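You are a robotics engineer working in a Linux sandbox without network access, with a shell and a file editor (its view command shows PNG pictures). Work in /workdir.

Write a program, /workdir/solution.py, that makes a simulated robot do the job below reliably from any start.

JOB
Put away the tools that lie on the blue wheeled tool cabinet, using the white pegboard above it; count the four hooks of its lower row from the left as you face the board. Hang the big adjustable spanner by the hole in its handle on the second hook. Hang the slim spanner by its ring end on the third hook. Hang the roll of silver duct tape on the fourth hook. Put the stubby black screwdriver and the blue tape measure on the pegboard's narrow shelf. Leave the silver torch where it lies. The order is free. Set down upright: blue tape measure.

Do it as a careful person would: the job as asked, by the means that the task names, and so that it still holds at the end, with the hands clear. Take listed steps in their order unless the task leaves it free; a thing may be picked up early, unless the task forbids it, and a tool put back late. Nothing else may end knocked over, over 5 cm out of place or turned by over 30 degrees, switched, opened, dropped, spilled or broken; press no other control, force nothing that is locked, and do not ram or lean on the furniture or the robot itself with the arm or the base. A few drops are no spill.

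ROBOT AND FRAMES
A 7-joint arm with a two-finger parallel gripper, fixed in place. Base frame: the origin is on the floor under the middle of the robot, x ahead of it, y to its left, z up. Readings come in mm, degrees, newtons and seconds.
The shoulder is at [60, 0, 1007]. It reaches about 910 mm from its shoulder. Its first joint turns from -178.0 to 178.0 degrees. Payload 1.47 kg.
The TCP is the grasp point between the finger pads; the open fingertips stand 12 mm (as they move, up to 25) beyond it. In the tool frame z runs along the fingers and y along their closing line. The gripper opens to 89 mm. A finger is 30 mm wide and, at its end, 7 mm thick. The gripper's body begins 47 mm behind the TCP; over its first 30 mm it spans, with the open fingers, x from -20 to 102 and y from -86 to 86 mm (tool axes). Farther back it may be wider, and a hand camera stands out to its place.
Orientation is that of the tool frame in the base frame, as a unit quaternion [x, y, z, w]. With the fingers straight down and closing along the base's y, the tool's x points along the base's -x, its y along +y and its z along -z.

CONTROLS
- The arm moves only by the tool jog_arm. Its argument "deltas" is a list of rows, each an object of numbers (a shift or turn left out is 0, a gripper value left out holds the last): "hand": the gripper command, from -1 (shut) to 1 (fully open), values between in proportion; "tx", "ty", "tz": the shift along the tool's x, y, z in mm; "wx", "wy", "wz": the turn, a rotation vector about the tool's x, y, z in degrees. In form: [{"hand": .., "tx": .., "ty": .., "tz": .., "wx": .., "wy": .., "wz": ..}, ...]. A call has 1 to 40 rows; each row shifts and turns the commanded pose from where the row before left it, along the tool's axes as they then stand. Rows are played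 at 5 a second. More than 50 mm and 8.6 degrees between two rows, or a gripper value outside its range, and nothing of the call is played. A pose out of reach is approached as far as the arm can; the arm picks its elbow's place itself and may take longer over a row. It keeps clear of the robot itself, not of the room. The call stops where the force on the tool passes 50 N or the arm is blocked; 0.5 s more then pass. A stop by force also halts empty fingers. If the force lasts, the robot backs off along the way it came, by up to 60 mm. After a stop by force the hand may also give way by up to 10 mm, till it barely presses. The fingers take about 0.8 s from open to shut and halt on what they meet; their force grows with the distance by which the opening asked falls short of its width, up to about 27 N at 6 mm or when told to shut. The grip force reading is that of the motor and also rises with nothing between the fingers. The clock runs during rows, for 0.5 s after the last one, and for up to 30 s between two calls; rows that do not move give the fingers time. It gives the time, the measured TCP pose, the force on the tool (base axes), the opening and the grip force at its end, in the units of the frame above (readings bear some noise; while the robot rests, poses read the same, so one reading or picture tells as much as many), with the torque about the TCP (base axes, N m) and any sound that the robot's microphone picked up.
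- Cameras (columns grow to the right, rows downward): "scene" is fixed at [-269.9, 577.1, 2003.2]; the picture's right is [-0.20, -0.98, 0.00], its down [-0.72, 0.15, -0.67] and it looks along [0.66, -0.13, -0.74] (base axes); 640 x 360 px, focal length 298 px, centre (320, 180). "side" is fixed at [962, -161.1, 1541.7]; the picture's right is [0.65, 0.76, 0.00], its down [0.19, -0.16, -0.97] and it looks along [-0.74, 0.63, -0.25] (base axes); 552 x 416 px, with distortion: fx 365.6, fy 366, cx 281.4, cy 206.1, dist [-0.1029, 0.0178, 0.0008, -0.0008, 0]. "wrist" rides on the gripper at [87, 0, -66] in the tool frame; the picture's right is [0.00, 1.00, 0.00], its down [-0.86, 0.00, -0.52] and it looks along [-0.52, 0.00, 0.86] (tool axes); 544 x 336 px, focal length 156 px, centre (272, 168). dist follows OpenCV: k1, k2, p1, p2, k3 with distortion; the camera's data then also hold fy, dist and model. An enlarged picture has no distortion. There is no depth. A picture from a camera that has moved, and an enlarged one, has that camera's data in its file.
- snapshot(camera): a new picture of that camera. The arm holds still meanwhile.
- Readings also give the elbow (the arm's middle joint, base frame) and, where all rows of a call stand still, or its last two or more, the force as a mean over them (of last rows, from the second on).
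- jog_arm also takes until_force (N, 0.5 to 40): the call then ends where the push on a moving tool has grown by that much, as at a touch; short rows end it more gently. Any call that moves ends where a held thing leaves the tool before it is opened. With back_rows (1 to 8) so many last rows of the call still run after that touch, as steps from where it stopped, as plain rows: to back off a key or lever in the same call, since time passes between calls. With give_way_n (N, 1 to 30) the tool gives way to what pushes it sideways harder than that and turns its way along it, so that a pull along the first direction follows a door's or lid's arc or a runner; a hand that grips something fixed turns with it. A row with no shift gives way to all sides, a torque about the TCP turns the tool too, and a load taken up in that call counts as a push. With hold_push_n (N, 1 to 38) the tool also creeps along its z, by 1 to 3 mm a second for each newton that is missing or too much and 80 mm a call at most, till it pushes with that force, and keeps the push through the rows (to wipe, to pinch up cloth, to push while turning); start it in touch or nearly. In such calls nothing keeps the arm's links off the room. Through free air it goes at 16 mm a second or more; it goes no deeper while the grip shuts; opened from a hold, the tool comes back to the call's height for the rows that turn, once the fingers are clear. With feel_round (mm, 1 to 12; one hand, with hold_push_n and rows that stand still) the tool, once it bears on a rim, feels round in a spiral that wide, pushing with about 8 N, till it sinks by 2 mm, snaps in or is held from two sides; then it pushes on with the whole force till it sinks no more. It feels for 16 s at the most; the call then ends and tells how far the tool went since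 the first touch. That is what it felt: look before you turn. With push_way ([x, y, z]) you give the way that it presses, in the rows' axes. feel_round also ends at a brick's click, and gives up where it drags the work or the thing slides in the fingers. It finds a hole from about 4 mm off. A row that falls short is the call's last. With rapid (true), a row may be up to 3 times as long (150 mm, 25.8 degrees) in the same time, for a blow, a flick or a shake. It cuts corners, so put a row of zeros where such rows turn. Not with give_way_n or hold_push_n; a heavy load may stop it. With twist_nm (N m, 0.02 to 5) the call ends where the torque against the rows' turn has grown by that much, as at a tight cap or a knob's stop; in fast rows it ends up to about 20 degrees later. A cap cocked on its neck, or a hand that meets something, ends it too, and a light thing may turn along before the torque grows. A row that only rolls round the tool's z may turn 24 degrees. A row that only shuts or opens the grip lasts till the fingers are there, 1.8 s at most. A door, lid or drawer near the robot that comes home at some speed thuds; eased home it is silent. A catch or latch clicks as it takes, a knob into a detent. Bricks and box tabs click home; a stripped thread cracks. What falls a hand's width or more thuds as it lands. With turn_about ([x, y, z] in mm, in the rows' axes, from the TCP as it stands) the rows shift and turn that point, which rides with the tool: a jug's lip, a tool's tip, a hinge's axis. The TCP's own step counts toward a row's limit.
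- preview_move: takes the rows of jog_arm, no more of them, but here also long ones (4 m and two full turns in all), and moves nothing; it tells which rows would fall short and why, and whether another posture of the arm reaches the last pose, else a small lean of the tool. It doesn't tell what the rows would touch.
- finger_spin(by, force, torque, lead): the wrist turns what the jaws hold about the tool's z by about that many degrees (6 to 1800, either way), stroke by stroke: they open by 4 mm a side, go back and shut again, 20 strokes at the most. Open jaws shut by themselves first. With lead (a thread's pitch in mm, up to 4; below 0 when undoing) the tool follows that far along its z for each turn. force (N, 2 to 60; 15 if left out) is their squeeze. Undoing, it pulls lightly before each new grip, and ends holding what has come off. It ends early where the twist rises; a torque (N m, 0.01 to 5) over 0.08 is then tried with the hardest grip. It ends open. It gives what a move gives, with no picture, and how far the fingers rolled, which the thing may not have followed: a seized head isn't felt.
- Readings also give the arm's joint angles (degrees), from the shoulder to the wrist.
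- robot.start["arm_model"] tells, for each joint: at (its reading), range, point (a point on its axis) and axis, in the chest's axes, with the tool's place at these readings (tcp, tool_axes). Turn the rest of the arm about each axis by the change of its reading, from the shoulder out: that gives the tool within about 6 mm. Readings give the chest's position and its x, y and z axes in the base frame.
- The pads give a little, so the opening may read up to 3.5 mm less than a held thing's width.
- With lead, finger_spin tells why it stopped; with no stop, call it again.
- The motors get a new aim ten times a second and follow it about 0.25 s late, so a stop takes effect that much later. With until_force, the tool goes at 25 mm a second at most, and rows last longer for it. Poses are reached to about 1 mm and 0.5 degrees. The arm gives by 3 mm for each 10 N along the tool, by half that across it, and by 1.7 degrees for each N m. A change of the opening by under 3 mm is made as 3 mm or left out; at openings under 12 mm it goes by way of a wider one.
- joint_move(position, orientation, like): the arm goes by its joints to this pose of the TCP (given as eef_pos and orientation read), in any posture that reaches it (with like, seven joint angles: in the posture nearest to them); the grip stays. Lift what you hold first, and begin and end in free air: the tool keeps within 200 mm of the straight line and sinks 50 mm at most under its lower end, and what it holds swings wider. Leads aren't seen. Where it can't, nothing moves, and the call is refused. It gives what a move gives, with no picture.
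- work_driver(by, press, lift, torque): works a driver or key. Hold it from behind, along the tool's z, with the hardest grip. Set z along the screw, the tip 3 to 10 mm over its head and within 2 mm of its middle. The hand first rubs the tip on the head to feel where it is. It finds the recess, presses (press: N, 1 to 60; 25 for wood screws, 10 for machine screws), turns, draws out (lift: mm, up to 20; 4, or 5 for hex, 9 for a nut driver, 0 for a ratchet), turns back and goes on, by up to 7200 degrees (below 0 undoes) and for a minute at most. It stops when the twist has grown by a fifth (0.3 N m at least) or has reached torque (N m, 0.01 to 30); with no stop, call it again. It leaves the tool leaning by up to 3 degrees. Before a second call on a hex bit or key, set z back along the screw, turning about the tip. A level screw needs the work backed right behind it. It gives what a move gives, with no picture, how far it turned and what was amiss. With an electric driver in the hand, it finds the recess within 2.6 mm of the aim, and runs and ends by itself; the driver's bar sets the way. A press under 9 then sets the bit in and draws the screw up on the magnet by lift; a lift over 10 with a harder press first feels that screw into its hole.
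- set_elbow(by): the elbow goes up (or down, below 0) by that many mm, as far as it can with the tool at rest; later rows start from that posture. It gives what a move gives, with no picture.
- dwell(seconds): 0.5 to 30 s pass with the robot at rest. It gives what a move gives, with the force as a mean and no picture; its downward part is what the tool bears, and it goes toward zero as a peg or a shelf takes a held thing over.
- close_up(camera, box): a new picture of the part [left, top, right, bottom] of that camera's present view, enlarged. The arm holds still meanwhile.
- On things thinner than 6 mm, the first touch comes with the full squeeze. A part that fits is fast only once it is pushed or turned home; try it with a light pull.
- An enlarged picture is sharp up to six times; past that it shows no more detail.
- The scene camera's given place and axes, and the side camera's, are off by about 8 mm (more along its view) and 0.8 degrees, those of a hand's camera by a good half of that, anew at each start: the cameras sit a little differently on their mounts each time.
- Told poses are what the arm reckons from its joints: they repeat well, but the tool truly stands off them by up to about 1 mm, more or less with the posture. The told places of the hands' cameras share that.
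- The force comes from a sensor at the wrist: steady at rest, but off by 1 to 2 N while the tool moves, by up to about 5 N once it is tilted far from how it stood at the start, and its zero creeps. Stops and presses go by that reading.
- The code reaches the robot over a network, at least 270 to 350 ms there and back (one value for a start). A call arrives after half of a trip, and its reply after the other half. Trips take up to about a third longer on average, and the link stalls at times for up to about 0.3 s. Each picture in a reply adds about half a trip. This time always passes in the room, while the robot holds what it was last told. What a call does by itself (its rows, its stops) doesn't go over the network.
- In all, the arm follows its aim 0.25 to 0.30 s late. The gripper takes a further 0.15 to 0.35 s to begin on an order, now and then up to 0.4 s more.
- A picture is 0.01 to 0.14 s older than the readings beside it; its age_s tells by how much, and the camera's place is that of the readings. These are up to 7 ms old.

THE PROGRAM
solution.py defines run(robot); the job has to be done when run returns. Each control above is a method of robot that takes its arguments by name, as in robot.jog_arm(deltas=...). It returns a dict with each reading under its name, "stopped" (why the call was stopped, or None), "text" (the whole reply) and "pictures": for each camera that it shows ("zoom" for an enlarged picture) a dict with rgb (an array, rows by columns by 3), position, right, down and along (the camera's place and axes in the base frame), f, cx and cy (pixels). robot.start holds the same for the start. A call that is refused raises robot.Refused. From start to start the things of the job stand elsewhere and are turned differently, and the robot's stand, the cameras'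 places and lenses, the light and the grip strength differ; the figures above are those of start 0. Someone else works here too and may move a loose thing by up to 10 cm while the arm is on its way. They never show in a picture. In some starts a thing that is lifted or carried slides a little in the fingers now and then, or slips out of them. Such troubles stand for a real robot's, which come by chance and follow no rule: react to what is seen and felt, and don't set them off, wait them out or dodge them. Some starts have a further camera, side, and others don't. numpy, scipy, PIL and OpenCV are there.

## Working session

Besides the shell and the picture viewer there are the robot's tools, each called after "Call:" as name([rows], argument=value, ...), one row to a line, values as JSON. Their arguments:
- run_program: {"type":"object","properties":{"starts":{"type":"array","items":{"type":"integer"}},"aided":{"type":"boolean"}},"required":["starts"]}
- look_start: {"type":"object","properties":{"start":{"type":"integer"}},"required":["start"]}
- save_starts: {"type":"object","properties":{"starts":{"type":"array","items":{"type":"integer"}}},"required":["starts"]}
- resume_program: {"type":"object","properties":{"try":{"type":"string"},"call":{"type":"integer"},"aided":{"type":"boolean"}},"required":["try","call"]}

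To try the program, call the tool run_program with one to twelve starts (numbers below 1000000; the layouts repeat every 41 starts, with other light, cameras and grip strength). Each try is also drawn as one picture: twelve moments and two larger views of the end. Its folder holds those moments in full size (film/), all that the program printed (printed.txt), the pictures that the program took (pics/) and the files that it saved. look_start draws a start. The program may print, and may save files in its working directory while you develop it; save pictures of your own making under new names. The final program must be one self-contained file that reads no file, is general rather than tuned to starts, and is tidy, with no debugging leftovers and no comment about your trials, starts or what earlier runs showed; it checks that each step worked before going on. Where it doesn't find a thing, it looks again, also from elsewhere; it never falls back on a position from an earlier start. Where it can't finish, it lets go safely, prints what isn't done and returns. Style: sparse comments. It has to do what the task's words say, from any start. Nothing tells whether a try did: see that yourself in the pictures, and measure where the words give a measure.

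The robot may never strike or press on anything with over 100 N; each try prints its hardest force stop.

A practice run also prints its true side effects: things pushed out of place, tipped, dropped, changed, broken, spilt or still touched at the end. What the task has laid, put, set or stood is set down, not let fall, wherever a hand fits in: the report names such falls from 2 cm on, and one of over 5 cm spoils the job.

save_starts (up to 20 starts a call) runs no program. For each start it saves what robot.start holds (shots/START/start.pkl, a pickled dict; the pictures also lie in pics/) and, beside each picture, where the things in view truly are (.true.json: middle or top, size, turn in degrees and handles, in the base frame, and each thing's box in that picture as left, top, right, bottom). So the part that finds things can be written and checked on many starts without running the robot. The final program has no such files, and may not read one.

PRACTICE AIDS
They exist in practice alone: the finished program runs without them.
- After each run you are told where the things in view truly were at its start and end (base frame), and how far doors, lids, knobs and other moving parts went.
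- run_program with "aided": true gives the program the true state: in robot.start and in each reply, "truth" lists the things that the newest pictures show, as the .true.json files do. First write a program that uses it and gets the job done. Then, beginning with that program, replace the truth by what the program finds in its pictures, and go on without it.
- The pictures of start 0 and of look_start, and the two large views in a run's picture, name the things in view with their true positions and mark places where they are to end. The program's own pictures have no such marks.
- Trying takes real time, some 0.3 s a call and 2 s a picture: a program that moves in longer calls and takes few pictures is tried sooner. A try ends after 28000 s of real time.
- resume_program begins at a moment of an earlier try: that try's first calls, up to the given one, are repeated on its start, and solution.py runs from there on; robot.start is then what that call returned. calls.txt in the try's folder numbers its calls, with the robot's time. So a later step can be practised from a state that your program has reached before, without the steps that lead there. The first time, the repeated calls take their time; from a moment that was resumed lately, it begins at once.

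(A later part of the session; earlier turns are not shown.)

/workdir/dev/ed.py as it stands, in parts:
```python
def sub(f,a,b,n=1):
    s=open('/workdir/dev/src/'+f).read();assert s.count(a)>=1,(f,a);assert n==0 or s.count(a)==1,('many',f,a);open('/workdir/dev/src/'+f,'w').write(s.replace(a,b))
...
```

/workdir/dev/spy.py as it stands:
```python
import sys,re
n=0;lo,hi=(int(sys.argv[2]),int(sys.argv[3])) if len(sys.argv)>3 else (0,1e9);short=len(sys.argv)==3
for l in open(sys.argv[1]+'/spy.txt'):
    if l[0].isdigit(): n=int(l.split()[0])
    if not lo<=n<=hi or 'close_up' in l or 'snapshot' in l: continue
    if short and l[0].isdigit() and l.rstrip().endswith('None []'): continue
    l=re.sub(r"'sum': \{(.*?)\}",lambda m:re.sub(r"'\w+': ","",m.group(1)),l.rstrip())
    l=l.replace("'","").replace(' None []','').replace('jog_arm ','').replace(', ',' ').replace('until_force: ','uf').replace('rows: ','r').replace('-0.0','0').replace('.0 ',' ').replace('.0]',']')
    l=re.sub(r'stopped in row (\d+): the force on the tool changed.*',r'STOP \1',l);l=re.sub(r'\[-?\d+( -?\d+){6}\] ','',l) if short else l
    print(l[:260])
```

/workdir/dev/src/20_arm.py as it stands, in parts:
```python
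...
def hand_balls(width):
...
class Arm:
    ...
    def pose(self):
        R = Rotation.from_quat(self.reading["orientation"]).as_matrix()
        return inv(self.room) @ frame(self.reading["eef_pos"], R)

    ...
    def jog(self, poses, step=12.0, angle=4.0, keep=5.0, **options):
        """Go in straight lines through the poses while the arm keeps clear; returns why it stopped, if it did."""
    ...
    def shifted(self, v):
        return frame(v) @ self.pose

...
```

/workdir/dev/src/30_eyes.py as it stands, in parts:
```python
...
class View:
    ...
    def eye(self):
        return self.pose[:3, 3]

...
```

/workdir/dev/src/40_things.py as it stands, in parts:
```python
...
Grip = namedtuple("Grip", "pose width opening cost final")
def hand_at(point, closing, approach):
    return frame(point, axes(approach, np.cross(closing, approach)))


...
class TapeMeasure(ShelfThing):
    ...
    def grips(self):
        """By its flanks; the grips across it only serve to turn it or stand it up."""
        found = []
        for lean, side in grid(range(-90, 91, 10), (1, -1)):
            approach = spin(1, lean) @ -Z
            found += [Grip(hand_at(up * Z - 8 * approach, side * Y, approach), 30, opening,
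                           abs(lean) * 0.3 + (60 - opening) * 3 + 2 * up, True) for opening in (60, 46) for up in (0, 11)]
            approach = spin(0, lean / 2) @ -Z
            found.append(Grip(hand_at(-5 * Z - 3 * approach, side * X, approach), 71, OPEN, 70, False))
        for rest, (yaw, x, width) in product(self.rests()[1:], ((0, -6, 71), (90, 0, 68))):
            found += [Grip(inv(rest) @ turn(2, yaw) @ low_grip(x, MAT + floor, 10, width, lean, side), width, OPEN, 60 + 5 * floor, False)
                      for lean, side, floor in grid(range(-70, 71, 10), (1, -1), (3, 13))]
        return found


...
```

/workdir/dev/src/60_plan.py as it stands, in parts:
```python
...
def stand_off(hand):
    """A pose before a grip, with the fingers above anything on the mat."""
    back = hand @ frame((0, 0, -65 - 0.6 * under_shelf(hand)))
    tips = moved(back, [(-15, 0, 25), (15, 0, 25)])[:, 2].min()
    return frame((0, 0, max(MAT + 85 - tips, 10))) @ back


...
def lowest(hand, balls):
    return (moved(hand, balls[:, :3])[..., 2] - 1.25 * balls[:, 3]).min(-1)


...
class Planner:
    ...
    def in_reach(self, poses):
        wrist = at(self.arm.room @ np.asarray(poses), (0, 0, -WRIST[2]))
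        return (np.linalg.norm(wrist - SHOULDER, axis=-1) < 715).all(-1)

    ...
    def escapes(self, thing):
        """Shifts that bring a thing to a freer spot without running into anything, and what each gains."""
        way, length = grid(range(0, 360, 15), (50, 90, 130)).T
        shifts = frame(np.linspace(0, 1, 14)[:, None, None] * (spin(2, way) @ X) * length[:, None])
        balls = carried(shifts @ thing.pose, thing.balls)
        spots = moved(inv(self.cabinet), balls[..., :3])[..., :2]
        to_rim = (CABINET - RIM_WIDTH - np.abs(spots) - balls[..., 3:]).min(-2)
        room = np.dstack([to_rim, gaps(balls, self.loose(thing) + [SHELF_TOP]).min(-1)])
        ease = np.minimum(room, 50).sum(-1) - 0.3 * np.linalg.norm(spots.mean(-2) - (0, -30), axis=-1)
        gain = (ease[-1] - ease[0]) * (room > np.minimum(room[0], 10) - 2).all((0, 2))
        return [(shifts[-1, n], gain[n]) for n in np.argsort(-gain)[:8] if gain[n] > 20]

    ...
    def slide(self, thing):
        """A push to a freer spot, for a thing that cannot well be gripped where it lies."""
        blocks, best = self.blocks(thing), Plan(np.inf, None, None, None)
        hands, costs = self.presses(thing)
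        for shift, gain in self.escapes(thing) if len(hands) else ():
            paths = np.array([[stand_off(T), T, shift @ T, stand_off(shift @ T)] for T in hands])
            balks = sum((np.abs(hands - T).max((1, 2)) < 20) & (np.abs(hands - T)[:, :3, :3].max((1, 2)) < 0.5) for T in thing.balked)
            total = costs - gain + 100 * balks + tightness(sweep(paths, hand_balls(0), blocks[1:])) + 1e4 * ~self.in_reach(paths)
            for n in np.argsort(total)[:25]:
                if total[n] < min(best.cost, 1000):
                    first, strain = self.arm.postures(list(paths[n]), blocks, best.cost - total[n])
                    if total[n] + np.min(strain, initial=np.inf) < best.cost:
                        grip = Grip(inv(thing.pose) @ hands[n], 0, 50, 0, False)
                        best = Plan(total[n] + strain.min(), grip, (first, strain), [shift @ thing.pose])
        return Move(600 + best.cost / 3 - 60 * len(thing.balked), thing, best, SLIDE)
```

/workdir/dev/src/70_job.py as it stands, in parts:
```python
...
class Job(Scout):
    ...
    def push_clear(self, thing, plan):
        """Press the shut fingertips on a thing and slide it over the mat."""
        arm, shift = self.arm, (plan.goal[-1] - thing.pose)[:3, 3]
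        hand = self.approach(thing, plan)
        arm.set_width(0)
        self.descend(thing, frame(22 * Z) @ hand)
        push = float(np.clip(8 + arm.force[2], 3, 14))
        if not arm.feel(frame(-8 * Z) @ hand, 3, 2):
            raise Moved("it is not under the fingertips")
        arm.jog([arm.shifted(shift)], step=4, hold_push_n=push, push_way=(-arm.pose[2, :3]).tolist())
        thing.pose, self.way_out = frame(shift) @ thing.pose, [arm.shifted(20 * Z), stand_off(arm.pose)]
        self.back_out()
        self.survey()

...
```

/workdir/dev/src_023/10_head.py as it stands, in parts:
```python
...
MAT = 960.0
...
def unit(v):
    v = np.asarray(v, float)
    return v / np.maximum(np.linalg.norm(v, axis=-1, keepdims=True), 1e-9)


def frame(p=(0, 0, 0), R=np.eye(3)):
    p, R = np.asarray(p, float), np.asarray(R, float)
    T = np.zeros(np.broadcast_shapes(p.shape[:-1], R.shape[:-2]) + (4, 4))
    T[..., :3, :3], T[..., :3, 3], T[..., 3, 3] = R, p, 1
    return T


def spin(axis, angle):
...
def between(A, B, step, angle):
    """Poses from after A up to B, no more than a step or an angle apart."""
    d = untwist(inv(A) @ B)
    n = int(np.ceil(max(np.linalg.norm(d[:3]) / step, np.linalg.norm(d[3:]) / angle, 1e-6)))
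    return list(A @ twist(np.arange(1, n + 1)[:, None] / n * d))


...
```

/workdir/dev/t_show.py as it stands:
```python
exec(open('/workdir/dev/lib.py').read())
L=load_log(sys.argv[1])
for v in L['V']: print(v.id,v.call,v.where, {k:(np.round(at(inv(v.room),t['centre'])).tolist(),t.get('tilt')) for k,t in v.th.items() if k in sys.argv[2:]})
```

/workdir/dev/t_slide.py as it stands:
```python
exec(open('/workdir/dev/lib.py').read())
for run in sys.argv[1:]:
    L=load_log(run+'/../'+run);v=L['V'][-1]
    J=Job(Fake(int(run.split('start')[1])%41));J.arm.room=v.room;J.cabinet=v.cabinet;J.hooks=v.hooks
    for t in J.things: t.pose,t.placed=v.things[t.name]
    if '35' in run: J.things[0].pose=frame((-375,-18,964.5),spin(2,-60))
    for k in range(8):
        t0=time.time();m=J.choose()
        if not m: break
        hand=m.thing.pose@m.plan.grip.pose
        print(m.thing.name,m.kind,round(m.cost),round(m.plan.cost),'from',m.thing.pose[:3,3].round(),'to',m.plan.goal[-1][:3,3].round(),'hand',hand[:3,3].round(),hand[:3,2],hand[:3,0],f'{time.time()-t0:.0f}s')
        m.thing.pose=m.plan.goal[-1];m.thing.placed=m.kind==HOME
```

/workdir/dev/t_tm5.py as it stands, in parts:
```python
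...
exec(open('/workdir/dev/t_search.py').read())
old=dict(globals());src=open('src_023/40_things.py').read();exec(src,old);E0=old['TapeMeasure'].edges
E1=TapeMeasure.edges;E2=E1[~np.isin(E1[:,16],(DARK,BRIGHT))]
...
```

```bash
cd /workdir/dev; python3 spy.py ../runs/025_start33 s | grep -E "^(!!|# (move|search)|[0-9])" | cut -c1-250; python3 spy.py ../runs/025_start33 9 22 | cut -c1-220
```

```text
# search screwdriver 0.66 sight 0.96 [-83.8 -45.5 976.5] 128 [0 0 1]
# move screwdriver 619 slide grip z [0.29 -0.73 -0.62] w 0 50 goal [-84 -176 976] 3s
17 feel<push_clear {uf3 r16 24.2 1.1 19 -0.3 0 0.0} -> 560.5 [-103.3 -42.8 1015.3] F [-0.2 0.5 0.8] w 0 STOP 12
# search screwdriver 0.79 sight 0.95 [-79.8 -57.9 976.5] 159 [0 0 1]
# move screwdriver 627 slide grip z [-0.15 -0.89 -0.44] w 0 50 goal [-46 -184 976] 5s
34 feel<push_clear {uf3 r16 -27.6 -0.4 12.8 -0.1 0 -0.1} -> 610.2 [-104.9 -65.2 1016.9] F [0.1 -0.2 1.2] w 0 STOP 10
35 push_clear<put_away {hold_push_n: 8.1 push_way: [-0.8984527078611713 0.000771447643487258 0.43906962614767814] r33 -40.4 91.6 -82.9 0 0 0} -> 612.4 [-101.4 -86.7 1012.6] F [-0.4 -0.6 1.3] w 0 stopped in row 7: the force on the tool passed its limi
36 back_out<push_clear {uf20 r21 20.3 -0.1 -88.7 0 0 0.0} -> 618.3 [-136.4 -147.9 1068.4] F [0.1 -0.1 0.2] w 0 None [stops so far: 1 the hardest at 50 N]
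37 travel<reach {r9 42.2 111.5 -249.2 28.7 -33.5 -16.0} -> 621.1 [-99.1 -359 1270.2] F [-0.3 0.4 -0.1] w 0 None [stops so far: 1 the hardest at 50 N]
41 travel<reach {r6 2.6 197 -4.6 -18.6 0 -11.9} -> 624.7 [100.3 -357.5 1270] F [0 0.4 0.6] w 0 None [stops so far: 1 the hardest at 50 N]
# search screwdriver 0.83 sight 0.86 [-75.3 -66.3 976.5] 177 [0 0 1]
# move screwdriver 628 slide grip z [-0.36 -0.7 -0.62] w 0 50 goal [-42 -192 976] 4s
45 set_width<approach {r1 0.1} -> 636.1 [99.6 -358.1 1269.8] F [0 0.1 0.4] w 50.1 None [stops so far: 1 the hardest at 50 N]
46 travel<approach {r12 182.1 -51 97.3 -19.3 -5 -88.6} -> 639.4 [-26.7 -203.2 1194.4] F [0.6 0.6 0] w 50.1 None [stops so far: 1 the hardest at 50 N]
47 travel<approach {r8 147.7 63.3 73 -6.2 -0.7 -60.0} -> 642 [-136.7 -133.7 1074.2] F [0.1 0 0.6] w 50.1 None [stops so far: 1 the hardest at 50 N]
50 set_width<push_clear {r1 -1.0} -> 645.2 [-136.6 -133.9 1074.4] F [0.2 0 0.7] w 0 None [stops so far: 1 the hardest at 50 N]
51 feel<descend {uf6 r10 -6.9 -2.6 77.3 -1.1 -0.4 -0.9} -> 650.5 [-102.6 -77 1032.5] F [0.1 0.1 0.5] w 0 None [stops so far: 1 the hardest at 50 N]
52 feel<push_clear {uf3 r16 24.5 -0.3 17.8 0.1 0.2 0} -> 653.8 [-103.5 -77.8 1014.7] F [-0.4 -0.2 0.6] w 0 STOP 12
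53 push_clear<put_away {hold_push_n: 8.5 push_way: [0.7880104995058996 0010351625534942427 0.6156609303073813] r33 57.7 -89.9 -74.1 0 0 0} -> 661.2 [-69.7 -198.5 993.5] F [-0.1 5.4 9.2] w 0 None [stops so far: 1 the hardest at 50 N]
54 back_out<push_clear {uf20 r20 -29.4 0.4 -88.9 0 0 0.0} -> 666.1 [-94.2 -246.6 1066.1] F [0.4 -0.1 0.3] w 0 None [stops so far: 1 the hardest at 50 N]
55 travel<reach {r12 -49.4 9.7 -92.7 4.7 13.1 83.9} -> 669.5 [-90.5 -286 1166.1] F [0.8 -0.3 -0.1] w 0 None [stops so far: 1 the hardest at 50 N]
56 travel<reach {r12 -4.8 -3.4 -125.5 20.3 6.1 79.8} -> 672.8 [-100.3 -358.8 1269.8] F [-0.1 0.4 0.2] w 0 None [stops so far: 1 the hardest at 50 N]
60 travel<reach {r6 3.7 198.2 -5.8 -18.5 -0.1 -12.0} -> 676.4 [99.7 -358.9 1270.3] F [0.1 0.2 0.4] w 0 None [stops so far: 1 the hardest at 50 N]
# search screwdriver 0.83 sight 0.86 [-74.5 -65.1 976.5] 179 [0 0 1]
# move screwdriver 628 slide grip z [-0.38 -0.69 -0.62] w 0 50 goal [-41 -191 976] 6s
64 set_width<approach {r1 0.1} -> 690.3 [99.6 -358.8 1270.1] F [0.1 0.2 0.4] w 50.1 None [stops so far: 1 the hardest at 50 N]
65 travel<approach {r12 183.4 -48.4 101.9 -18.9 -5.6 -89.3} -> 693.5 [-25.5 -201.1 1191.7] F [0.4 -0.1 1.1] w 50.1 None [stops so far: 1 the hardest at 50 N]
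66 travel<approach {r8 145.4 64.8 70 -6.9 -1 -59.1} -> 696.2 [-136.5 -132.5 1072.6] F [0 0.1 0.3] w 50.1 None [stops so far: 1 the hardest at 50 N]
68 set_width<push_clear {r1 -1.0} -> 698.6 [-136.2 -132.4 1073.1] F [0.1 0.1 0.6] w 0 None [stops so far: 1 the hardest at 50 N]
69 feel<descend {uf6 r10 -7 -0.2 75.3 -1.3 -0.1 -1.1} -> 704.1 [-105.9 -76.8 1032.3] F [-0.1 -0.1 0.6] w 0 None [stops so far: 1 the hardest at 50 N]
70 feel<push_clear {uf3 r16 23.5 0.2 18.8 -0.1 -0.1 -0.1} -> 707.4 [-105.9 -77 1014.5] F [0.1 -0.6 1.6] w 0 STOP 12
71 push_clear<put_away {hold_push_n: 8.6 push_way: [0.7884720391545843 -8.400554436592544e-05 0.6150705946592476] r33 58.1 -89.3 -74.5 0 0 0} -> 714.9 [-73.2 -200.9 993.2] F [-0.5 5 8.6] w 0 None [stops so far: 1 the hardest at 50 N]
72 back_out<push_clear {uf20 r21 -29.7 0.4 -89.1 0 0 0.0} -> 720.1 [-97.4 -249.9 1066.7] F [-0.1 0.2 0.2] w 0 None [stops so far: 1 the hardest at 50 N]
73 travel<reach {r12 -51.1 9.8 -91.1 4.8 12.8 84.0} -> 723.5 [-91.5 -287.8 1167.1] F [-0.3 0.1 0.4] w 0 None [stops so far: 1 the hardest at 50 N]
74 travel<reach {r12 -4.1 -1.7 -123.7 20.4 5.5 80.2} -> 726.8 [-100.8 -358 1269.8] F [0.5 0.2 0.4] w 0 None [stops so far: 1 the hardest at 50 N]
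78 travel<reach {r6 3.1 198.8 -4.9 -18 -0.1 -12.1} -> 730.6 [100.5 -358.3 1268.7] F [0.1 0.2 0.2] w 0 None [stops so far: 1 the hardest at 50 N]
# search screwdriver 0.63 sight 0.84 [-69 -79.1 976.5] 169 [0 0 1]
# move screwdriver 627 slide grip z [-0.21 -0.61 -0.77] w 0 50 goal [-46 -166 976] 7s
82 set_width<approach {r1 0.1} -> 745.7 [100 -358.1 1269] F [-0.1 -0.2 0.3] w 50.1 None [stops so far: 1 the hardest at 50 N]
83 travel<approach {r12 171.6 -77.8 150.4 -8.5 -11.3 -85.6} -> 749.6 [-23.8 -202.3 1129.9] F [0.1 -0.1 0.5] w 50.1 None [stops so far: 1 the hardest at 50 N]
84 travel<approach {r9 80 92.4 35.1 -9.6 0.7 -62.8} -> 752.4 [-119.5 -125.1 1086.6] F [0 -0.1 0.2] w 50.1 None [stops so far: 1 the hardest at 50 N]
87 set_width<push_clear {r1 -1.0} -> 755.5 [-119.2 -125.1 1086.8] F [0.1 -0.2 0.3] w 0 None [stops so far: 1 the hardest at 50 N]
88 feel<descend {uf6 r10 -7.7 -3 75.8 -3.2 -0.1 -4.3} -> 761.2 [-93.4 -77.1 1032.4] F [0.1 0.1 0.3] w 0 None [stops so far: 1 the hardest at 50 N]
89 feel<push_clear {uf3 r15 18.4 0.2 21.9 -0.1 0.3 0.1} -> 763.9 [-93.7 -76.6 1021.1] F [0.1 0.1 1] w 0 STOP 9
90 push_clear<put_away {hold_push_n: 8.3 push_way: [0.6409791659164477 0046613611174462916 0.7675441228838822] r23 53.1 -57.4 -44.7 0 0 0.0} -> 769.4 [-71.4 -160.3 988.4] F [-0.8 4.4 8.2] w 0 None [stops so far: 1 the hardest at 50 N]
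91 back_out<push_clear {uf20 r21 -23.3 0.5 -92.3 0 0 0} -> 774.4 [-87.8 -201.1 1066] F [0.1 -0.1 0.2] w 0 None [stops so far: 1 the hardest at 50 N]
92 travel<reach {r12 -44.7 -38.6 -126.6 -0.1 19 79.5} -> 778 [-50.7 -272.4 1181.9] F [0 0.1 0.5] w 0 None [stops so far: 1 the hardest at 50 N]
93 travel<reach {r7 7.4 -32.7 -104.7 9.6 15.6 46.2} -> 780.3 [-57.5 -342.5 1265.9] F [0.1 0.6 0.3] w 0 None [stops so far: 1 the hardest at 50 N]
97 travel<reach {r6 -69.1 195.5 -44.1 -20.5 -6.5 32.4} -> 784.8 [152.3 -343.6 1268.8] F [0 0 0.6] w 0 None [stops so far: 1 the hardest at 50 N]
# search screwdriver 0.66 sight 0.92 [-71.4 -91.1 976.5] -176 [0 0 1]
# move screwdriver 535 turn grip z [-0.5 -0.27 -0.82] w 35 47 goal [6 -349 976] 4s
101 set_width<approach {r1 0.1} -> 796.6 [152.1 -343.7 1268.7] F [0.1 0 0.4] w 47.6 None [stops so far: 1 the hardest at 50 N]
102 travel<approach {r12 188.3 -218.6 173 -2.2 -19.3 -79.9} -> 801.7 [-151.2 -208.4 1121.3] F [-0.1 -0.1 0.1] w 47.6 None [stops so far: 1 the hardest at 50 N]
103 travel<approach {r3 -6.6 66.7 85.4 -0.6 -13.7 -15.1} -> 803.3 [-111.3 -120.4 1072.2] F [0 0.1 -0.3] w 47.6 None [stops so far: 1 the hardest at 50 N]
105 feel<descend {uf6 r9 6.2 -1.5 86.5 -1.7 1 -2.9} -> 808.4 [-76.5 -92.3 997.6] F [0.1 0.2 0.4] w 47.6 None [stops so far: 1 the hardest at 50 N]
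107 set_width<pick {r1 -1.0} -> 812.1 [-76.9 -91.6 997.8] F [0.1 0 0.6] w 34.8 None [stops so far: 1 the hardest at 50 N]
108 pick<put_away {r10 -14.1 -8.6 -94.6 0 0 0.0} -> 814.9 [-106.7 -131.6 1079.5] F [0.5 0.4 -0.6] w 34.8 None [stops so far: 1 the hardest at 50 N]
109 travel<present {r12 -138.5 -111.3 10.4 28.5 -17.6 56.3} -> 819 [-21.4 -304.7 1091.7] F [0.1 0.2 -0.3] w 34.1 None [stops so far: 1 the hardest at 50 N]
110 travel<present {r4 -37.1 -2 29.3 8.2 -9.5 16.3} -> 820.7 [-1.5 -346.4 1083.8] F [0 0.1 -0.1] w 34.1 None [stops so far: 1 the hardest at 50 N]
112 feel<carry_in {uf5 r5 26.3 -17.5 46.5 -0.1 -0.3 0.1} -> 824.5 [-0.9 -347.3 1026.6] F [-0.1 0.3 -0.3] w 34.1 None [stops so far: 1 the hardest at 50 N]
113 feel<carry_in {uf4 r5 9.5 -6.4 15.1 0 -0.1 0.2} -> 826.4 [-2 -347.6 1008] F [-0.1 -0.4 0] w 34.1 None [stops so far: 1 the hardest at 50 N]
114 feel<lower {uf3 r27 12.4 -8 21.4 0 0 0.0} -> 829.2 [-1.9 -346.8 1000.8] F [-0.1 -0.2 0.6] w 34.1 STOP 10
115 set_width<let_go {r1 0.1} -> 830.9 [-1.9 -346.8 1000.7] F [-0.1 -0.2 0.4] w 47.6 None [stops so far: 1 the hardest at 50 N]
116 back_out<let_go {uf20 r17 -8.9 5.7 -80.3 0 0 0.0} -> 835.1 [-27 -318.4 1071.7] F [-0.1 0.1 0.6] w 47.6 None [stops so far: 1 the hardest at 50 N]
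# move screwdriver 417 turn grip z [-0.17 0 -0.98] w 35 62 goal [5 -270 976] 4s
117 set_width<approach {r1 0.4} -> 841 [-26.8 -318.6 1071.9] F [0.1 0 0.5] w 61.6 None [stops so far: 1 the hardest at 50 N]
118 travel<approach {r4 -17.2 25.9 11.9 16.6 20.2 -6.0} -> 843.3 [2.1 -331.7 1072.5] F [0.1 0.1 0.4] w 61.6 None [stops so far: 1 the hardest at 50 N]
121 feel<descend {uf6 r8 0.7 5.6 80.6 0.3 0 -0.2} -> 848.7 [10.9 -344.1 993] F [0 0.3 0.4] w 61.6 None [stops so far: 1 the hardest at 50 N]
123 set_width<pick {r1 -1.0} -> 851.6 [10.7 -343.8 993.4] F [0.1 0.2 0.5] w 35.6 None [stops so far: 1 the hardest at 50 N]
124 pick<put_away {r8 -3.1 0 -82.7 0 0 0} -> 854 [8.3 -332.7 1074.4] F [0.1 0.3 -0.6] w 35.6 None [stops so far: 1 the hardest at 50 N]
125 travel<present {r3 66.2 9.9 -15.4 0.3 0 2.1} -> 856.2 [3.7 -263.9 1078.8] F [0.1 0.3 0] w 35.6 None [stops so far: 1 the hardest at 50 N]
127 feel<carry_in {uf5 r5 9.2 0.1 55 0.1 -0.1 0.2} -> 859.9 [3.6 -265.3 1022.9] F [0.1 0.4 -0.5] w 35.6 None [stops so far: 1 the hardest at 50 N]
128 feel<carry_in {uf4 r5 4.4 0.6 19.4 0.1 0.1 -0.3} -> 861.8 [3.7 -264.4 1002.7] F [-0.1 0.2 -0.3] w 34.5 None [stops so far: 1 the hardest at 50 N]
129 feel<lower {uf3 r26 4.6 0.2 25.6 0 0 0.0} -> 864.7 [4.1 -263.6 994.2] F [-0.1 0.4 0.6] w 34.5 STOP 11
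130 set_width<let_go {r1 0.1} -> 866.2 [4.1 -263.6 994.2] F [0 0.3 0.5] w 47.6 None [stops so far: 1 the hardest at 50 N]
131 back_out<let_go {uf20 r16 -2.5 -0.1 -78.9 0 0 0.0} -> 870.3 [2 -253.6 1072] F [0 0 0.3] w 47.6 None [stops so far: 1 the hardest at 50 N]
# move screwdriver 336 home grip z [0.77 0 -0.64] w 35 62 goal [-23 -65 1244] 1s
132 set_width<approach {r1 0.4} -> 873.1 [2.1 -253.7 1071.8] F [0 0.1 0.4] w 61.6 None [stops so far: 1 the hardest at 50 N]
133 travel<approach {r10 -77.1 11.1 -43.6 4.1 59.4 13.1} -> 876 [15.3 -323 1072.5] F [0.2 -0.1 0.5] w 61.6 None [stops so far: 1 the hardest at 50 N]
135 feel<descend {uf6 r9 -29.6 -2.8 87.4 -0.2 -0.4 0.5} -> 881.4 [4.1 -276.4 993.7] F [-0.1 0.1 0.4] w 61.6 None [stops so far: 1 the hardest at 50 N]
137 set_width<pick {r1 -1.0} -> 884.2 [4.4 -276.6 993] F [0.2 0 0.4] w 35.6 None [stops so far: 1 the hardest at 50 N]
138 pick<put_away {r10 30.4 -0.1 -90.8 0 0 0} -> 887.1 [13.2 -326.1 1075.2] F [0.3 0.6 -0.5] w 35.6 None [stops so far: 1 the hardest at 50 N]
139 travel<present {r12 247.5 11.7 -35.2 0 2.4 -9.5} -> 891.5 [-19.6 -204.8 1289.7] F [0.4 0.2 -0.8] w 35.6 None [stops so far: 1 the hardest at 50 N]
140 travel<present {r6 48.2 16.4 13 29.6 -2.4 0.2} -> 894.3 [-16 -157.1 1316.9] F [0.5 0.1 -0.5] w 35.6 None [stops so far: 1 the hardest at 50 N]
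142 feel<carry_in {uf5 r8 38.2 57.8 62 -0.3 0 0.1} -> 899.6 [-17.2 -67.3 1293.9] F [0.2 0.5 -0.2] w 35.6 None [stops so far: 1 the hardest at 50 N]
143 feel<carry_in {uf4 r6 -16.9 5.6 14 0.1 0 -0.4} -> 901.6 [-17.5 -67.5 1272.3] F [0.3 0.4 -0.3] w 35.6 None [stops so far: 1 the hardest at 50 N]
144 feel<lower {uf3 r26 -19.3 5.6 16.4 0 0 0.0} -> 905.6 [-17.5 -67.2 1260.4] F [0.4 0.3 1.1] w 35.6 STOP 16
145 set_width<let_go {r1 0.1} -> 907.3 [-17.4 -67.1 1260.4] F [0.3 0.3 0.7] w 48.4 None [stops so far: 1 the hardest at 50 N]
146 back_out<let_go {uf20 r15 0 0 -70 0 0 0} -> 911.1 [23.7 -104.5 1304.8] F [0.2 0.4 0.1] w 48.4 None [stops so far: 1 the hardest at 50 N]
# move tape measure 263 home grip z [0.77 0 -0.64] w 30 60 goal [35 -47 1262] 1s
148 set_width<approach {r1 0.3} -> 914.2 [23.7 -104.4 1304.6] F [0.3 0.2 0.2] w 59.5 None [stops so far: 1 the hardest at 50 N]
149 travel<approach {r12 -146.5 -34.8 -28.4 -28.4 11.8 5.5} -> 918.7 [58.4 -149.5 1213.2] F [0.1 0 0.8] w 59.5 None [stops so far: 1 the hardest at 50 N]
150 travel<approach {r4 -93.3 -72.9 103.2 2.3 -6.6 -3.5} -> 920.3 [-19.8 -134.5 1077] F [0.4 0.2 0.2] w 59.5 None [stops so far: 1 the hardest at 50 N]
153 feel<descend {uf6 r10 -6.6 0.3 96.9 -0.1 0 0.2} -> 926.6 [-35.8 -66.5 1010] F [0.1 0.2 0.7] w 59.5 None [stops so far: 1 the hardest at 50 N]
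155 set_width<pick {r1 -1.0} -> 929.5 [-35.1 -66.4 1009.9] F [0.4 0.3 0.5] w 32 None [stops so far: 1 the hardest at 50 N]
156 pick<put_away {r13 3.3 -9.4 -123.4 0 0 0.0} -> 933.1 [-24.4 -158.6 1091] F [0.3 0.3 -2.2] w 32 None [stops so far: 1 the hardest at 50 N]
157 travel<present {r12 188.5 59.2 -151.4 -9.5 0 8.4} -> 936.9 [27.4 -149.5 1323] F [0.4 0 0.1] w 0 stopped in row 11: the held thing left the tool; the commanded pose is now the measured one [heard: thud stops so far: 1 the hardest at 50 N stopped i
!! tape measure: it slipped out of the fingers
158 set_width<recover {r1 0.3} -> 938.7 [27.7 -149.7 1322.9] F [0.3 0 0.3] w 59.5 None [stops so far: 1 the hardest at 50 N]
159 travel<reach {r7 -182.3 122.3 -82.9 -2.4 -20 0.2} -> 941.2 [151.6 -342.7 1269.5] F [-0.2 0.5 0.4] w 59.5 None [stops so far: 1 the hardest at 50 N]
163 travel<reach {r8 -22.2 -249.8 4.6 10.4 2.4 6.6} -> 945.3 [-99.7 -357 1269.5] F [0.4 0.2 0.4] w 59.5 None [stops so far: 1 the hardest at 50 N]
# search tape measure 0.64 sight 0.99 [6.7 -159.4 993.5] 98 [0 0 1]
# move tape measure 205 home grip z [0.77 0 -0.64] w 30 60 goal [35 -47 1262] 2s
167 set_width<approach {r1 0.3} -> 958.1 [-99.1 -356.9 1269.6] F [0.4 0.3 0.4] w 59.5 None [stops so far: 1 the hardest at 50 N]
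168 travel<approach {r8 -7 136.5 218.8 -2.3 17.5 -13.2} -> 960.6 [14.7 -214.6 1072.6] F [0.1 0.4 0] w 59.5 None [stops so far: 1 the hardest at 50 N]
170 feel<descend {uf6 r8 -16.9 0.7 77.8 0.1 -0.3 0} -> 965.8 [8.2 -166.6 1010.2] F [0.3 0.1 0.4] w 59.5 None [stops so far: 1 the hardest at 50 N]
172 set_width<pick {r1 -1.0} -> 969 [7.9 -166.5 1010.4] F [0.4 0.2 0.3] w 32 None [stops so far: 1 the hardest at 50 N]
173 pick<put_away {r10 30.7 0.1 -90.9 0 0 0} -> 972 [15.3 -215.8 1092.8] F [0.4 0.2 -2.6] w 32 None [stops so far: 1 the hardest at 50 N]
174 travel<present {r12 232.6 22.2 -95.1 -6.3 0.2 5.0} -> 974.5 [14.4 -181.6 1186.8] F [0.3 0.1 0.1] w 0 stopped in row 5: the held thing left the tool; the commanded pose is now the measured one [heard: thud stops so far: 1 the hardest at 50 N stopp
!! tape measure: it slipped out of the fingers
175 set_width<recover {r1 0.3} -> 976.5 [14.5 -181.6 1186.9] F [0.2 0 0.3] w 60.5 None [stops so far: 1 the hardest at 50 N]
176 travel<reach {r6 -82 74.5 -176.4 -13.3 -20 -2.9} -> 978.8 [99.4 -358.4 1270.3] F [0.4 0 0.1] w 60.5 None [stops so far: 1 the hardest at 50 N]
180 travel<reach {r6 3.2 -197.5 -4.7 18.3 -0.1 12.1} -> 982.4 [-100.6 -357.8 1269.3] F [0.2 0.2 0] w 60.5 None [stops so far: 1 the hardest at 50 N]
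# search tape measure 0.67 sight 0.99 [8.7 -184.4 993.5] 97 [0 0 1]
# move tape measure 229 home grip z [0.77 0 -0.64] w 30 60 goal [35 -47 1262] 2s
184 set_width<approach {r1 0.3} -> 997.6 [-100.1 -357.7 1269.4] F [0.3 0.1 0] w 60.5 None [stops so far: 1 the hardest at 50 N]
185 travel<approach {r8 -24.2 134.9 204.4 -2.3 17.9 -12.3} -> 1000.1 [15.2 -239.4 1071.2] F [0.3 0.4 0.2] w 60.5 None [stops so far: 1 the hardest at 50 N]
188 feel<descend {uf6 r8 -15.6 1.2 77.2 -0.2 0.1 -0.2} -> 1005.6 [9.6 -190.2 1010.6] F [0 -0.1 0.2] w 60.5 None [stops so far: 1 the hardest at 50 N]
190 set_width<pick {r1 -1.0} -> 1009 [9.5 -190.4 1010.7] F [0.1 -0.1 0.2] w 32 None [stops so far: 1 the hardest at 50 N]
191 pick<put_away {r10 30.9 -0.2 -90.9 0 0 0} -> 1012.1 [15.5 -240.1 1091.8] F [0.2 0.2 -2.3] w 32 None [stops so far: 1 the hardest at 50 N]
192 travel<present {r12 252.1 28.1 -66.7 -5.7 -0.2 4.3} -> 1016.2 [35.7 -141.6 1334.9] F [0.3 0 -2.4] w 32 None [stops so far: 1 the hardest at 50 N]
194 travel<present {r2 16.2 -1.8 -24.8 0 -0.2 -1.0} -> 1019.8 [33.8 -150.4 1362.4] F [0.5 0.1 -2.6] w 32 None [stops so far: 1 the hardest at 50 N]
196 feel<carry_in {uf5 r8 41.3 1.4 83.2 0 0.1 -0.1} -> 1026.8 [34.2 -60.3 1340.3] F [0.4 0.3 -2.5] w 32 None [stops so far: 1 the hardest at 50 N]
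197 feel<carry_in {uf4 r6 -16.8 -0.5 14.3 0 0.1 -0.1} -> 1028.8 [34.4 -59.6 1319] F [0.5 -0.1 -2.6] w 32 None [stops so far: 1 the hardest at 50 N]
198 feel<lower {uf3 r27 -19.8 -0.3 16.8 0 0 0} -> 1031.9 [34.7 -59.7 1312.4] F [0.7 0.3 -0.7] w 32 STOP 11
199 set_width<let_go {r1 0.0} -> 1033.5 [34.6 -59.8 1312.6] F [0.5 0.2 -0.3] w 44.9 None [stops so far: 1 the hardest at 50 N]
200 back_out<let_go {uf20 r14 0 0 -70 0 0 0} -> 1037.2 [34.3 -113 1357] F [0.5 0.1 0.2] w 44.9 None [stops so far: 1 the hardest at 50 N]
202 travel<reach {r12 -152.7 -80.8 -72.2 -0.1 32.7 -8.1} -> 1042.1 [-37.5 -208.8 1215] F [0.4 0 0.7] w 44.9 None [stops so far: 1 the hardest at 50 N]
204 travel<reach {r2 18.8 72.7 -2.5 -0.1 -0.3 0.2} -> 1044.1 [34.3 -208 1233.1] F [0.2 -0.1 0.1] w 44.5 None [stops so far: 1 the hardest at 50 N]
206 travel<reach {r10 139.8 327.4 -22.6 0.1 -0.5 -0.3} -> 1047.9 [369 -210.1 1362.9] F [0.6 0.1 -0.4] w 44.5 None [stops so far: 1 the hardest at 50 N]
208 travel<reach {r12 -33.1 -396.2 35.3 0.7 7.5 1.2} -> 1052 [-27.1 -180.1 1324.7] F [0.1 0.4 0.2] w 44.5 None [stops so far: 1 the hardest at 50 N]
209 travel<reach {r3 -27 -87.3 -63.9 -0.5 1 -0.8} -> 1053.5 [-114.5 -245 1300.8] F [0.3 0.1 0.1] w 44.5 None [stops so far: 1 the hardest at 50 N]
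211 travel<reach {r6 24.4 209.9 47.1 -6.4 -9.1 0.2} -> 1057.1 [96 -210.7 1324.3] F [0.4 -0.1 0] w 44.5 None [stops so far: 1 the hardest at 50 N]
!! All five tools are put away.
9 set_width<approach {r1 0.1} -> 536.5 [-99.6 -357.8 1269.1] [74 5 3 59 171 -83 -146] F [-0.1 0.2 0.1] w 50.1
10 travel<approach {r12 342.1 -62.3 81.5 0 77.8 -35.7} -> 540.8 [-190.6 -179.1 1488.9] [85 8 5 70 85 -26 -124] F [0.3 -0.4 0.4] w 50.1
11 travel<approach {r12 62 -327.6 113.8 60.9 13 -58.9} -> 544.2 [-375.8 -181.7 1268.3] [72 14 14 81 0 24 -104] F [-0.2 0.5 0] w 50.1
12 travel<approach {r9 -104.6 -271 138 53.2 -32.3 -28.3} -> 547.7 [-145.8 -109.3 1085.3] [83 19 -6 89 -53 56 -93] F [0 0 0.2] w 50.1
# fit 6 screwdriver on_mat<sight<confirm view 6 score 0.61 sight 0.86 [-2.6 1.6 0 0 0 9]
# fit 7 tape measure on_mat<sight<confirm_neighbours view 7 score 0.55 sight 0.79 [3.8 2.2 0 0 0 4.3]
15 set_width<push_clear {r1 -1.0} -> 550.9 [-145.6 -109.3 1085.6] [83 19 -6 89 -53 56 -93] F [0 0 0.2] w 0.0
16 feel<descend {uf6 r13 -6.5 -16.3 95 -6.8 -0.2 -5.3} -> 557.4 [-102.3 -43.3 1033] [76 25 -11 90 -54 36 -99] F [0.1 0.1 0.1] w 0.0
17 feel<push_clear {uf3 r16 24.2 1.1 19 -0.3 0 0.0} -> 560.5 [-103.3 -42.8 1015.3] [76 26 -11 91 -56 35 -97] F [-0.2 0.5 0.8] w 0 STOP 12
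18 push_clear<put_away {hold_push_n: 8.1 push_way: [0.7878051806173042 0.003985705882117552 0.6159116101691524] r33 74.8 -47.1 -95.3 0 0 0} -> 568 [-103.5 -171.6 993.7] [83 6 -10 119 -68 38 -80] F [0.5 4.7 8.2] w 0.0
19 back_out<push_clear {uf20 r20 -29.5 0.2 -88.8 0 0 0} -> 572.9 [-123 -222.4 1066.9] [86 -5 -6 121 -62 48 -87] F [0 0.3 0.4] w 0.0
20 travel<reach {r12 -62.1 -0.4 -94.7 5.2 9.8 84.9} -> 576.2 [-100.5 -267.5 1169.9] [85 -16 -5 115 -39 58 -27] F [0.3 0.4 0.1] w 0.0
21 travel<reach {r12 -22.6 -3.7 -132.5 20.1 3.6 84.9} -> 579.5 [-99.6 -357.1 1270.7] [78 -29 -2 107 -10 69 35] F [0.1 0.4 0.1] w 0.0
```

```bash
cd /workdir/dev; python3 - <<'E'
exec(open('ed.py').read())
sub('70_job.py','''        arm.jog([arm.shifted(shift)], step=4, hold_push_n=push, push_way=(-arm.pose[2, :3]).tolist())
        thing.pose, self.way_out = frame(shift) @ thing.pose, [arm.shifted(20 * Z), stand_off(arm.pose)]
''','''        for leg in between(np.eye(4), frame(shift), 22, 1)[:1] * int(np.linalg.norm(shift) / 21):
            stop = arm.jog([leg @ arm.pose], step=2, until_force=18, hold_push_n=push, push_way=(-arm.pose[2, :3]).tolist())
            thing.pose = leg @ thing.pose
            if stop or arm.pose[2, 3] < hand[2, 3] - 5:
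                break
        self.way_out = [arm.shifted(20 * Z), stand_off(arm.pose)]
''')
sub('70_job.py','''        for leg in between(np.eye(4), frame(shift), 22, 1)[:1] * int(np.linalg.norm(shift) / 21):
''','''        leg = frame(20 * unit(shift))
        for _ in range(round(np.linalg.norm(shift) / 20)):
''')
sub('60_plan.py','(50, 90, 130)','(40, 80, 120)')
sub('60_plan.py','''            paths = np.array([[stand_off(T), T, shift @ T, stand_off(shift @ T)] for T in hands])
''','''            paths = np.array([[stand_off(T), T, shift @ frame(-6 * Z) @ T, stand_off(shift @ T)] for T in hands])
            possible = self.in_reach(paths) & (lowest(hands, hand_balls(0)) > MAT - 2)
''')
sub('60_plan.py',' + 1e4 * ~self.in_reach(paths)',' + 1e4 * ~possible')
sub('40_things.py','''            approach = spin(0, lean / 2) @ -Z
''','''            found += [Grip(hand_at((x, 0, up) - 8 * approach, side * Y, approach), 30, 46, 200, False)
                      for x, up in ((-15, 0), (15, 0), (-11, 13), (11, 13), (0, 19))]
            approach = spin(0, lean / 2) @ -Z
''')
sub('40_things.py','the grips across it only serve to turn it or stand it up','the grips off its middle or across it only serve to move it or stand it up')
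E
python3 t_slide.py 023_start33; python3 t_show.py 023_start35 | sed -n '92,93p' | cut -c1-80;  python3 mkresume.py 023_start35 252
```

```text
tape measure turn 613 533 from [-40. -60. 993.] to [  -1. -240.  994.] hand [ -35.  -77. 1012.] [-0.21  0.74 -0.64] [-0.17  0.62  0.77] 18s
screwdriver home 336 336 from [-84. -45. 976.] to [ -23.  -65. 1244.] hand [-81. -50. 992.] [-0.53  0.68 -0.5 ] [-0.31  0.39  0.87] 1s
tape measure home 223 223 from [  -1. -240.  994.] to [ 205.  -47. 1262.] hand [   7. -240.  996.] [-0.94 -0.01 -0.34] [-0.34 -0.    0.94] 3s
91 252 ('slim spanner', 'close_look<is_in_place<inspect') {}
92 254 ('', 'mat_views<survey') {}
1916 ../solution.py
{'adjustable spanner': (None, False), 'slim spanner': (array([ 114.,  -55., 1415.]), True), 'duct tape': (array([ 369.,  -56., 1387.]), True), 'torch': (array([ 223., -108.,  982.]), False), 'tape measure': (array([-206.,  -40., 1260.]), True), 'screwdriver': (array([ -22.,  -29., 1242.]), True)}
```

Call:
resume_program(try="023_start35", call=252, aided=true)

```text
start 35: the program ran to its end; ended at 867 s after 141 calls; force stops 0; side effects: none; picture: runs/026_start35/film.png
truly, at the start (base frame, mm): stubby screwdriver middle [682.0, -7.0, 976.0], turned 12.0 degrees; pegboard shelf top [727.0, 100.0, 1228.0], turned -90.0 degrees; tape measure middle [728.0, 120.0, 993.0], turned -89.0 degrees; adjustable spanner middle [500.0, 79.0, 968.0], turned -180.0 degrees; bottom second pegboard hook top [726.0, 214.0, 1423.0], turned -90.0 degrees; spanner middle [439.0, 199.0, 964.0], turned -42.0 degrees; bottom third pegboard hook top [726.0, -14.0, 1423.0], turned -90.0 degrees; duct tape middle [645.0, 353.0, 984.0], turned -76.0 degrees; bottom right pegboard hook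 top [719.0, -268.0, 1423.0], turned -90.0 degrees; top tool cabinet drawer middle [454.0, 100.0, 872.0], slid to 15.5 (shut 0.0, open 375.0); spanner middle [408.0, 256.0, 856.0], turned -75.0 degrees
truly, at the end (base frame, mm): stubby screwdriver middle [727.0, 99.0, 1244.0], turned -122.0 degrees; pegboard shelf top [727.0, 100.0, 1228.0], turned -90.0 degrees; tape measure middle [726.0, 305.0, 1261.0], turned -150.0 degrees; adjustable spanner middle [690.0, 216.0, 1330.0], turned 178.0 degrees; bottom second pegboard hook top [726.0, 214.0, 1423.0], turned -90.0 degrees; spanner middle [721.0, -15.0, 1341.0], turned -172.0 degrees; bottom third pegboard hook top [726.0, -14.0, 1423.0], turned -90.0 degrees; duct tape middle [722.0, -269.0, 1387.0], turned -100.0 degrees; bottom right pegboard hook top [719.0, -268.0, 1423.0], turned -90.0 degrees; wire brush middle [751.0, -91.0, 1497.0], turned 0.0 degrees; masking tape middle [752.0, 87.0, 1589.0], turned 79.0 degrees; torch middle [670.0, -121.0, 982.0], turned 0.0 degrees
truly, parts that move: top tool cabinet drawer slides from 0 (shut) to 375 (open) mm: 15.5 at the start, 15.5 to 15.5 on the way, 15.5 at the end; second tool cabinet drawer slides from 0 (shut) to 375 (open) mm: 0 at the start, 0 to 0 on the way, 0 at the end; third tool cabinet drawer slides from 0 (shut) to 375 (open) mm: 0 at the start, 0 to 0 on the way, 0 at the end; fourth tool cabinet drawer slides from 0 (shut) to 375 (open) mm: 0 at the start, 0 to 0 on the way, 0 at the end
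adjustable spanner: it slipped out of the fingers
adjustable spanner: the hook does not hold it
adjustable spanner: it slipped out of the fingers
adjustable spanner: it slipped out of the fingers
adjustable spanner: it slipped out of the fingers
All five tools are put away.
```

```bash
cd /workdir; ls; ls dev dev/src; ls runs | tail -20; wc -l dev/src/*; cat dev/build.sh
```

```text
dev
pics
runs
shots
solution.py
start0
view
dev:
build.sh
cal0.py
collect.py
dbg.py
ed.py
elbows.py
ex1.py
ex2.py
ex3.py
exlib.py
exp1.py
exp2.py
exph.py
fits.py
ik.pkl
kin.py
lib.py
meas.py
meas2.py
mkresume.py
mont.py
shots.py
slides.py
spy.py
src
src_017
src_020
src_021
src_023
summ.py
t_absent.py
t_bench.py
t_blue.py
t_cab.py
t_conf.py
t_dbg.py
t_duct.py
t_falls.py
t_fit.py
t_gap.py
t_hang.py
t_hold.py
t_hold_fn.py
t_hook.py
t_ik.py
t_ik2.py
t_ik3.py
t_lie2.py
t_lower.py
t_lying.py
t_map.py
t_pick.py
t_plan.py
t_prof.py
t_prop.py
t_rim.py
t_room.py
t_route.py
t_scr.py
t_search.py
t_show.py
t_slide.py
t_slip.py
t_sp.py
t_sp2.py
t_stuck.py
t_survey.py
t_tm.py
t_tm2.py
t_tm3.py
t_tm4.py
t_tm5.py
t_tmp.py
tm_views.pkl
x0.npy
zero.py

dev/src:
10_head.py
20_arm.py
30_eyes.py
35_edges.py
40_things.py
50_find.py
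60_plan.py
65_scout.py
70_job.py
021_start31
021_start32
021_start33
021_start34
022_start21
023_start1
023_start10
023_start18
023_start24
023_start29
023_start33
023_start34
023_start35
023_start36
023_start37
023_start38
023_start39
024_start3
025_start33
026_start35
  153 dev/src/10_head.py
  335 dev/src/20_arm.py
  173 dev/src/30_eyes.py
  145 dev/src/35_edges.py
  235 dev/src/40_things.py
  153 dev/src/50_find.py
  199 dev/src/60_plan.py
  136 dev/src/65_scout.py
  319 dev/src/70_job.py
 1848 total
#!/bin/sh
cd /workdir/dev
if [ "$1" = final ]; then cat src/*.py > ../solution.py; else cat src/*.py dbg.py > ../solution.py; fi
python3 -m py_compile ../solution.py && rm -rf ../__pycache__ && wc -l ../solution.py
```

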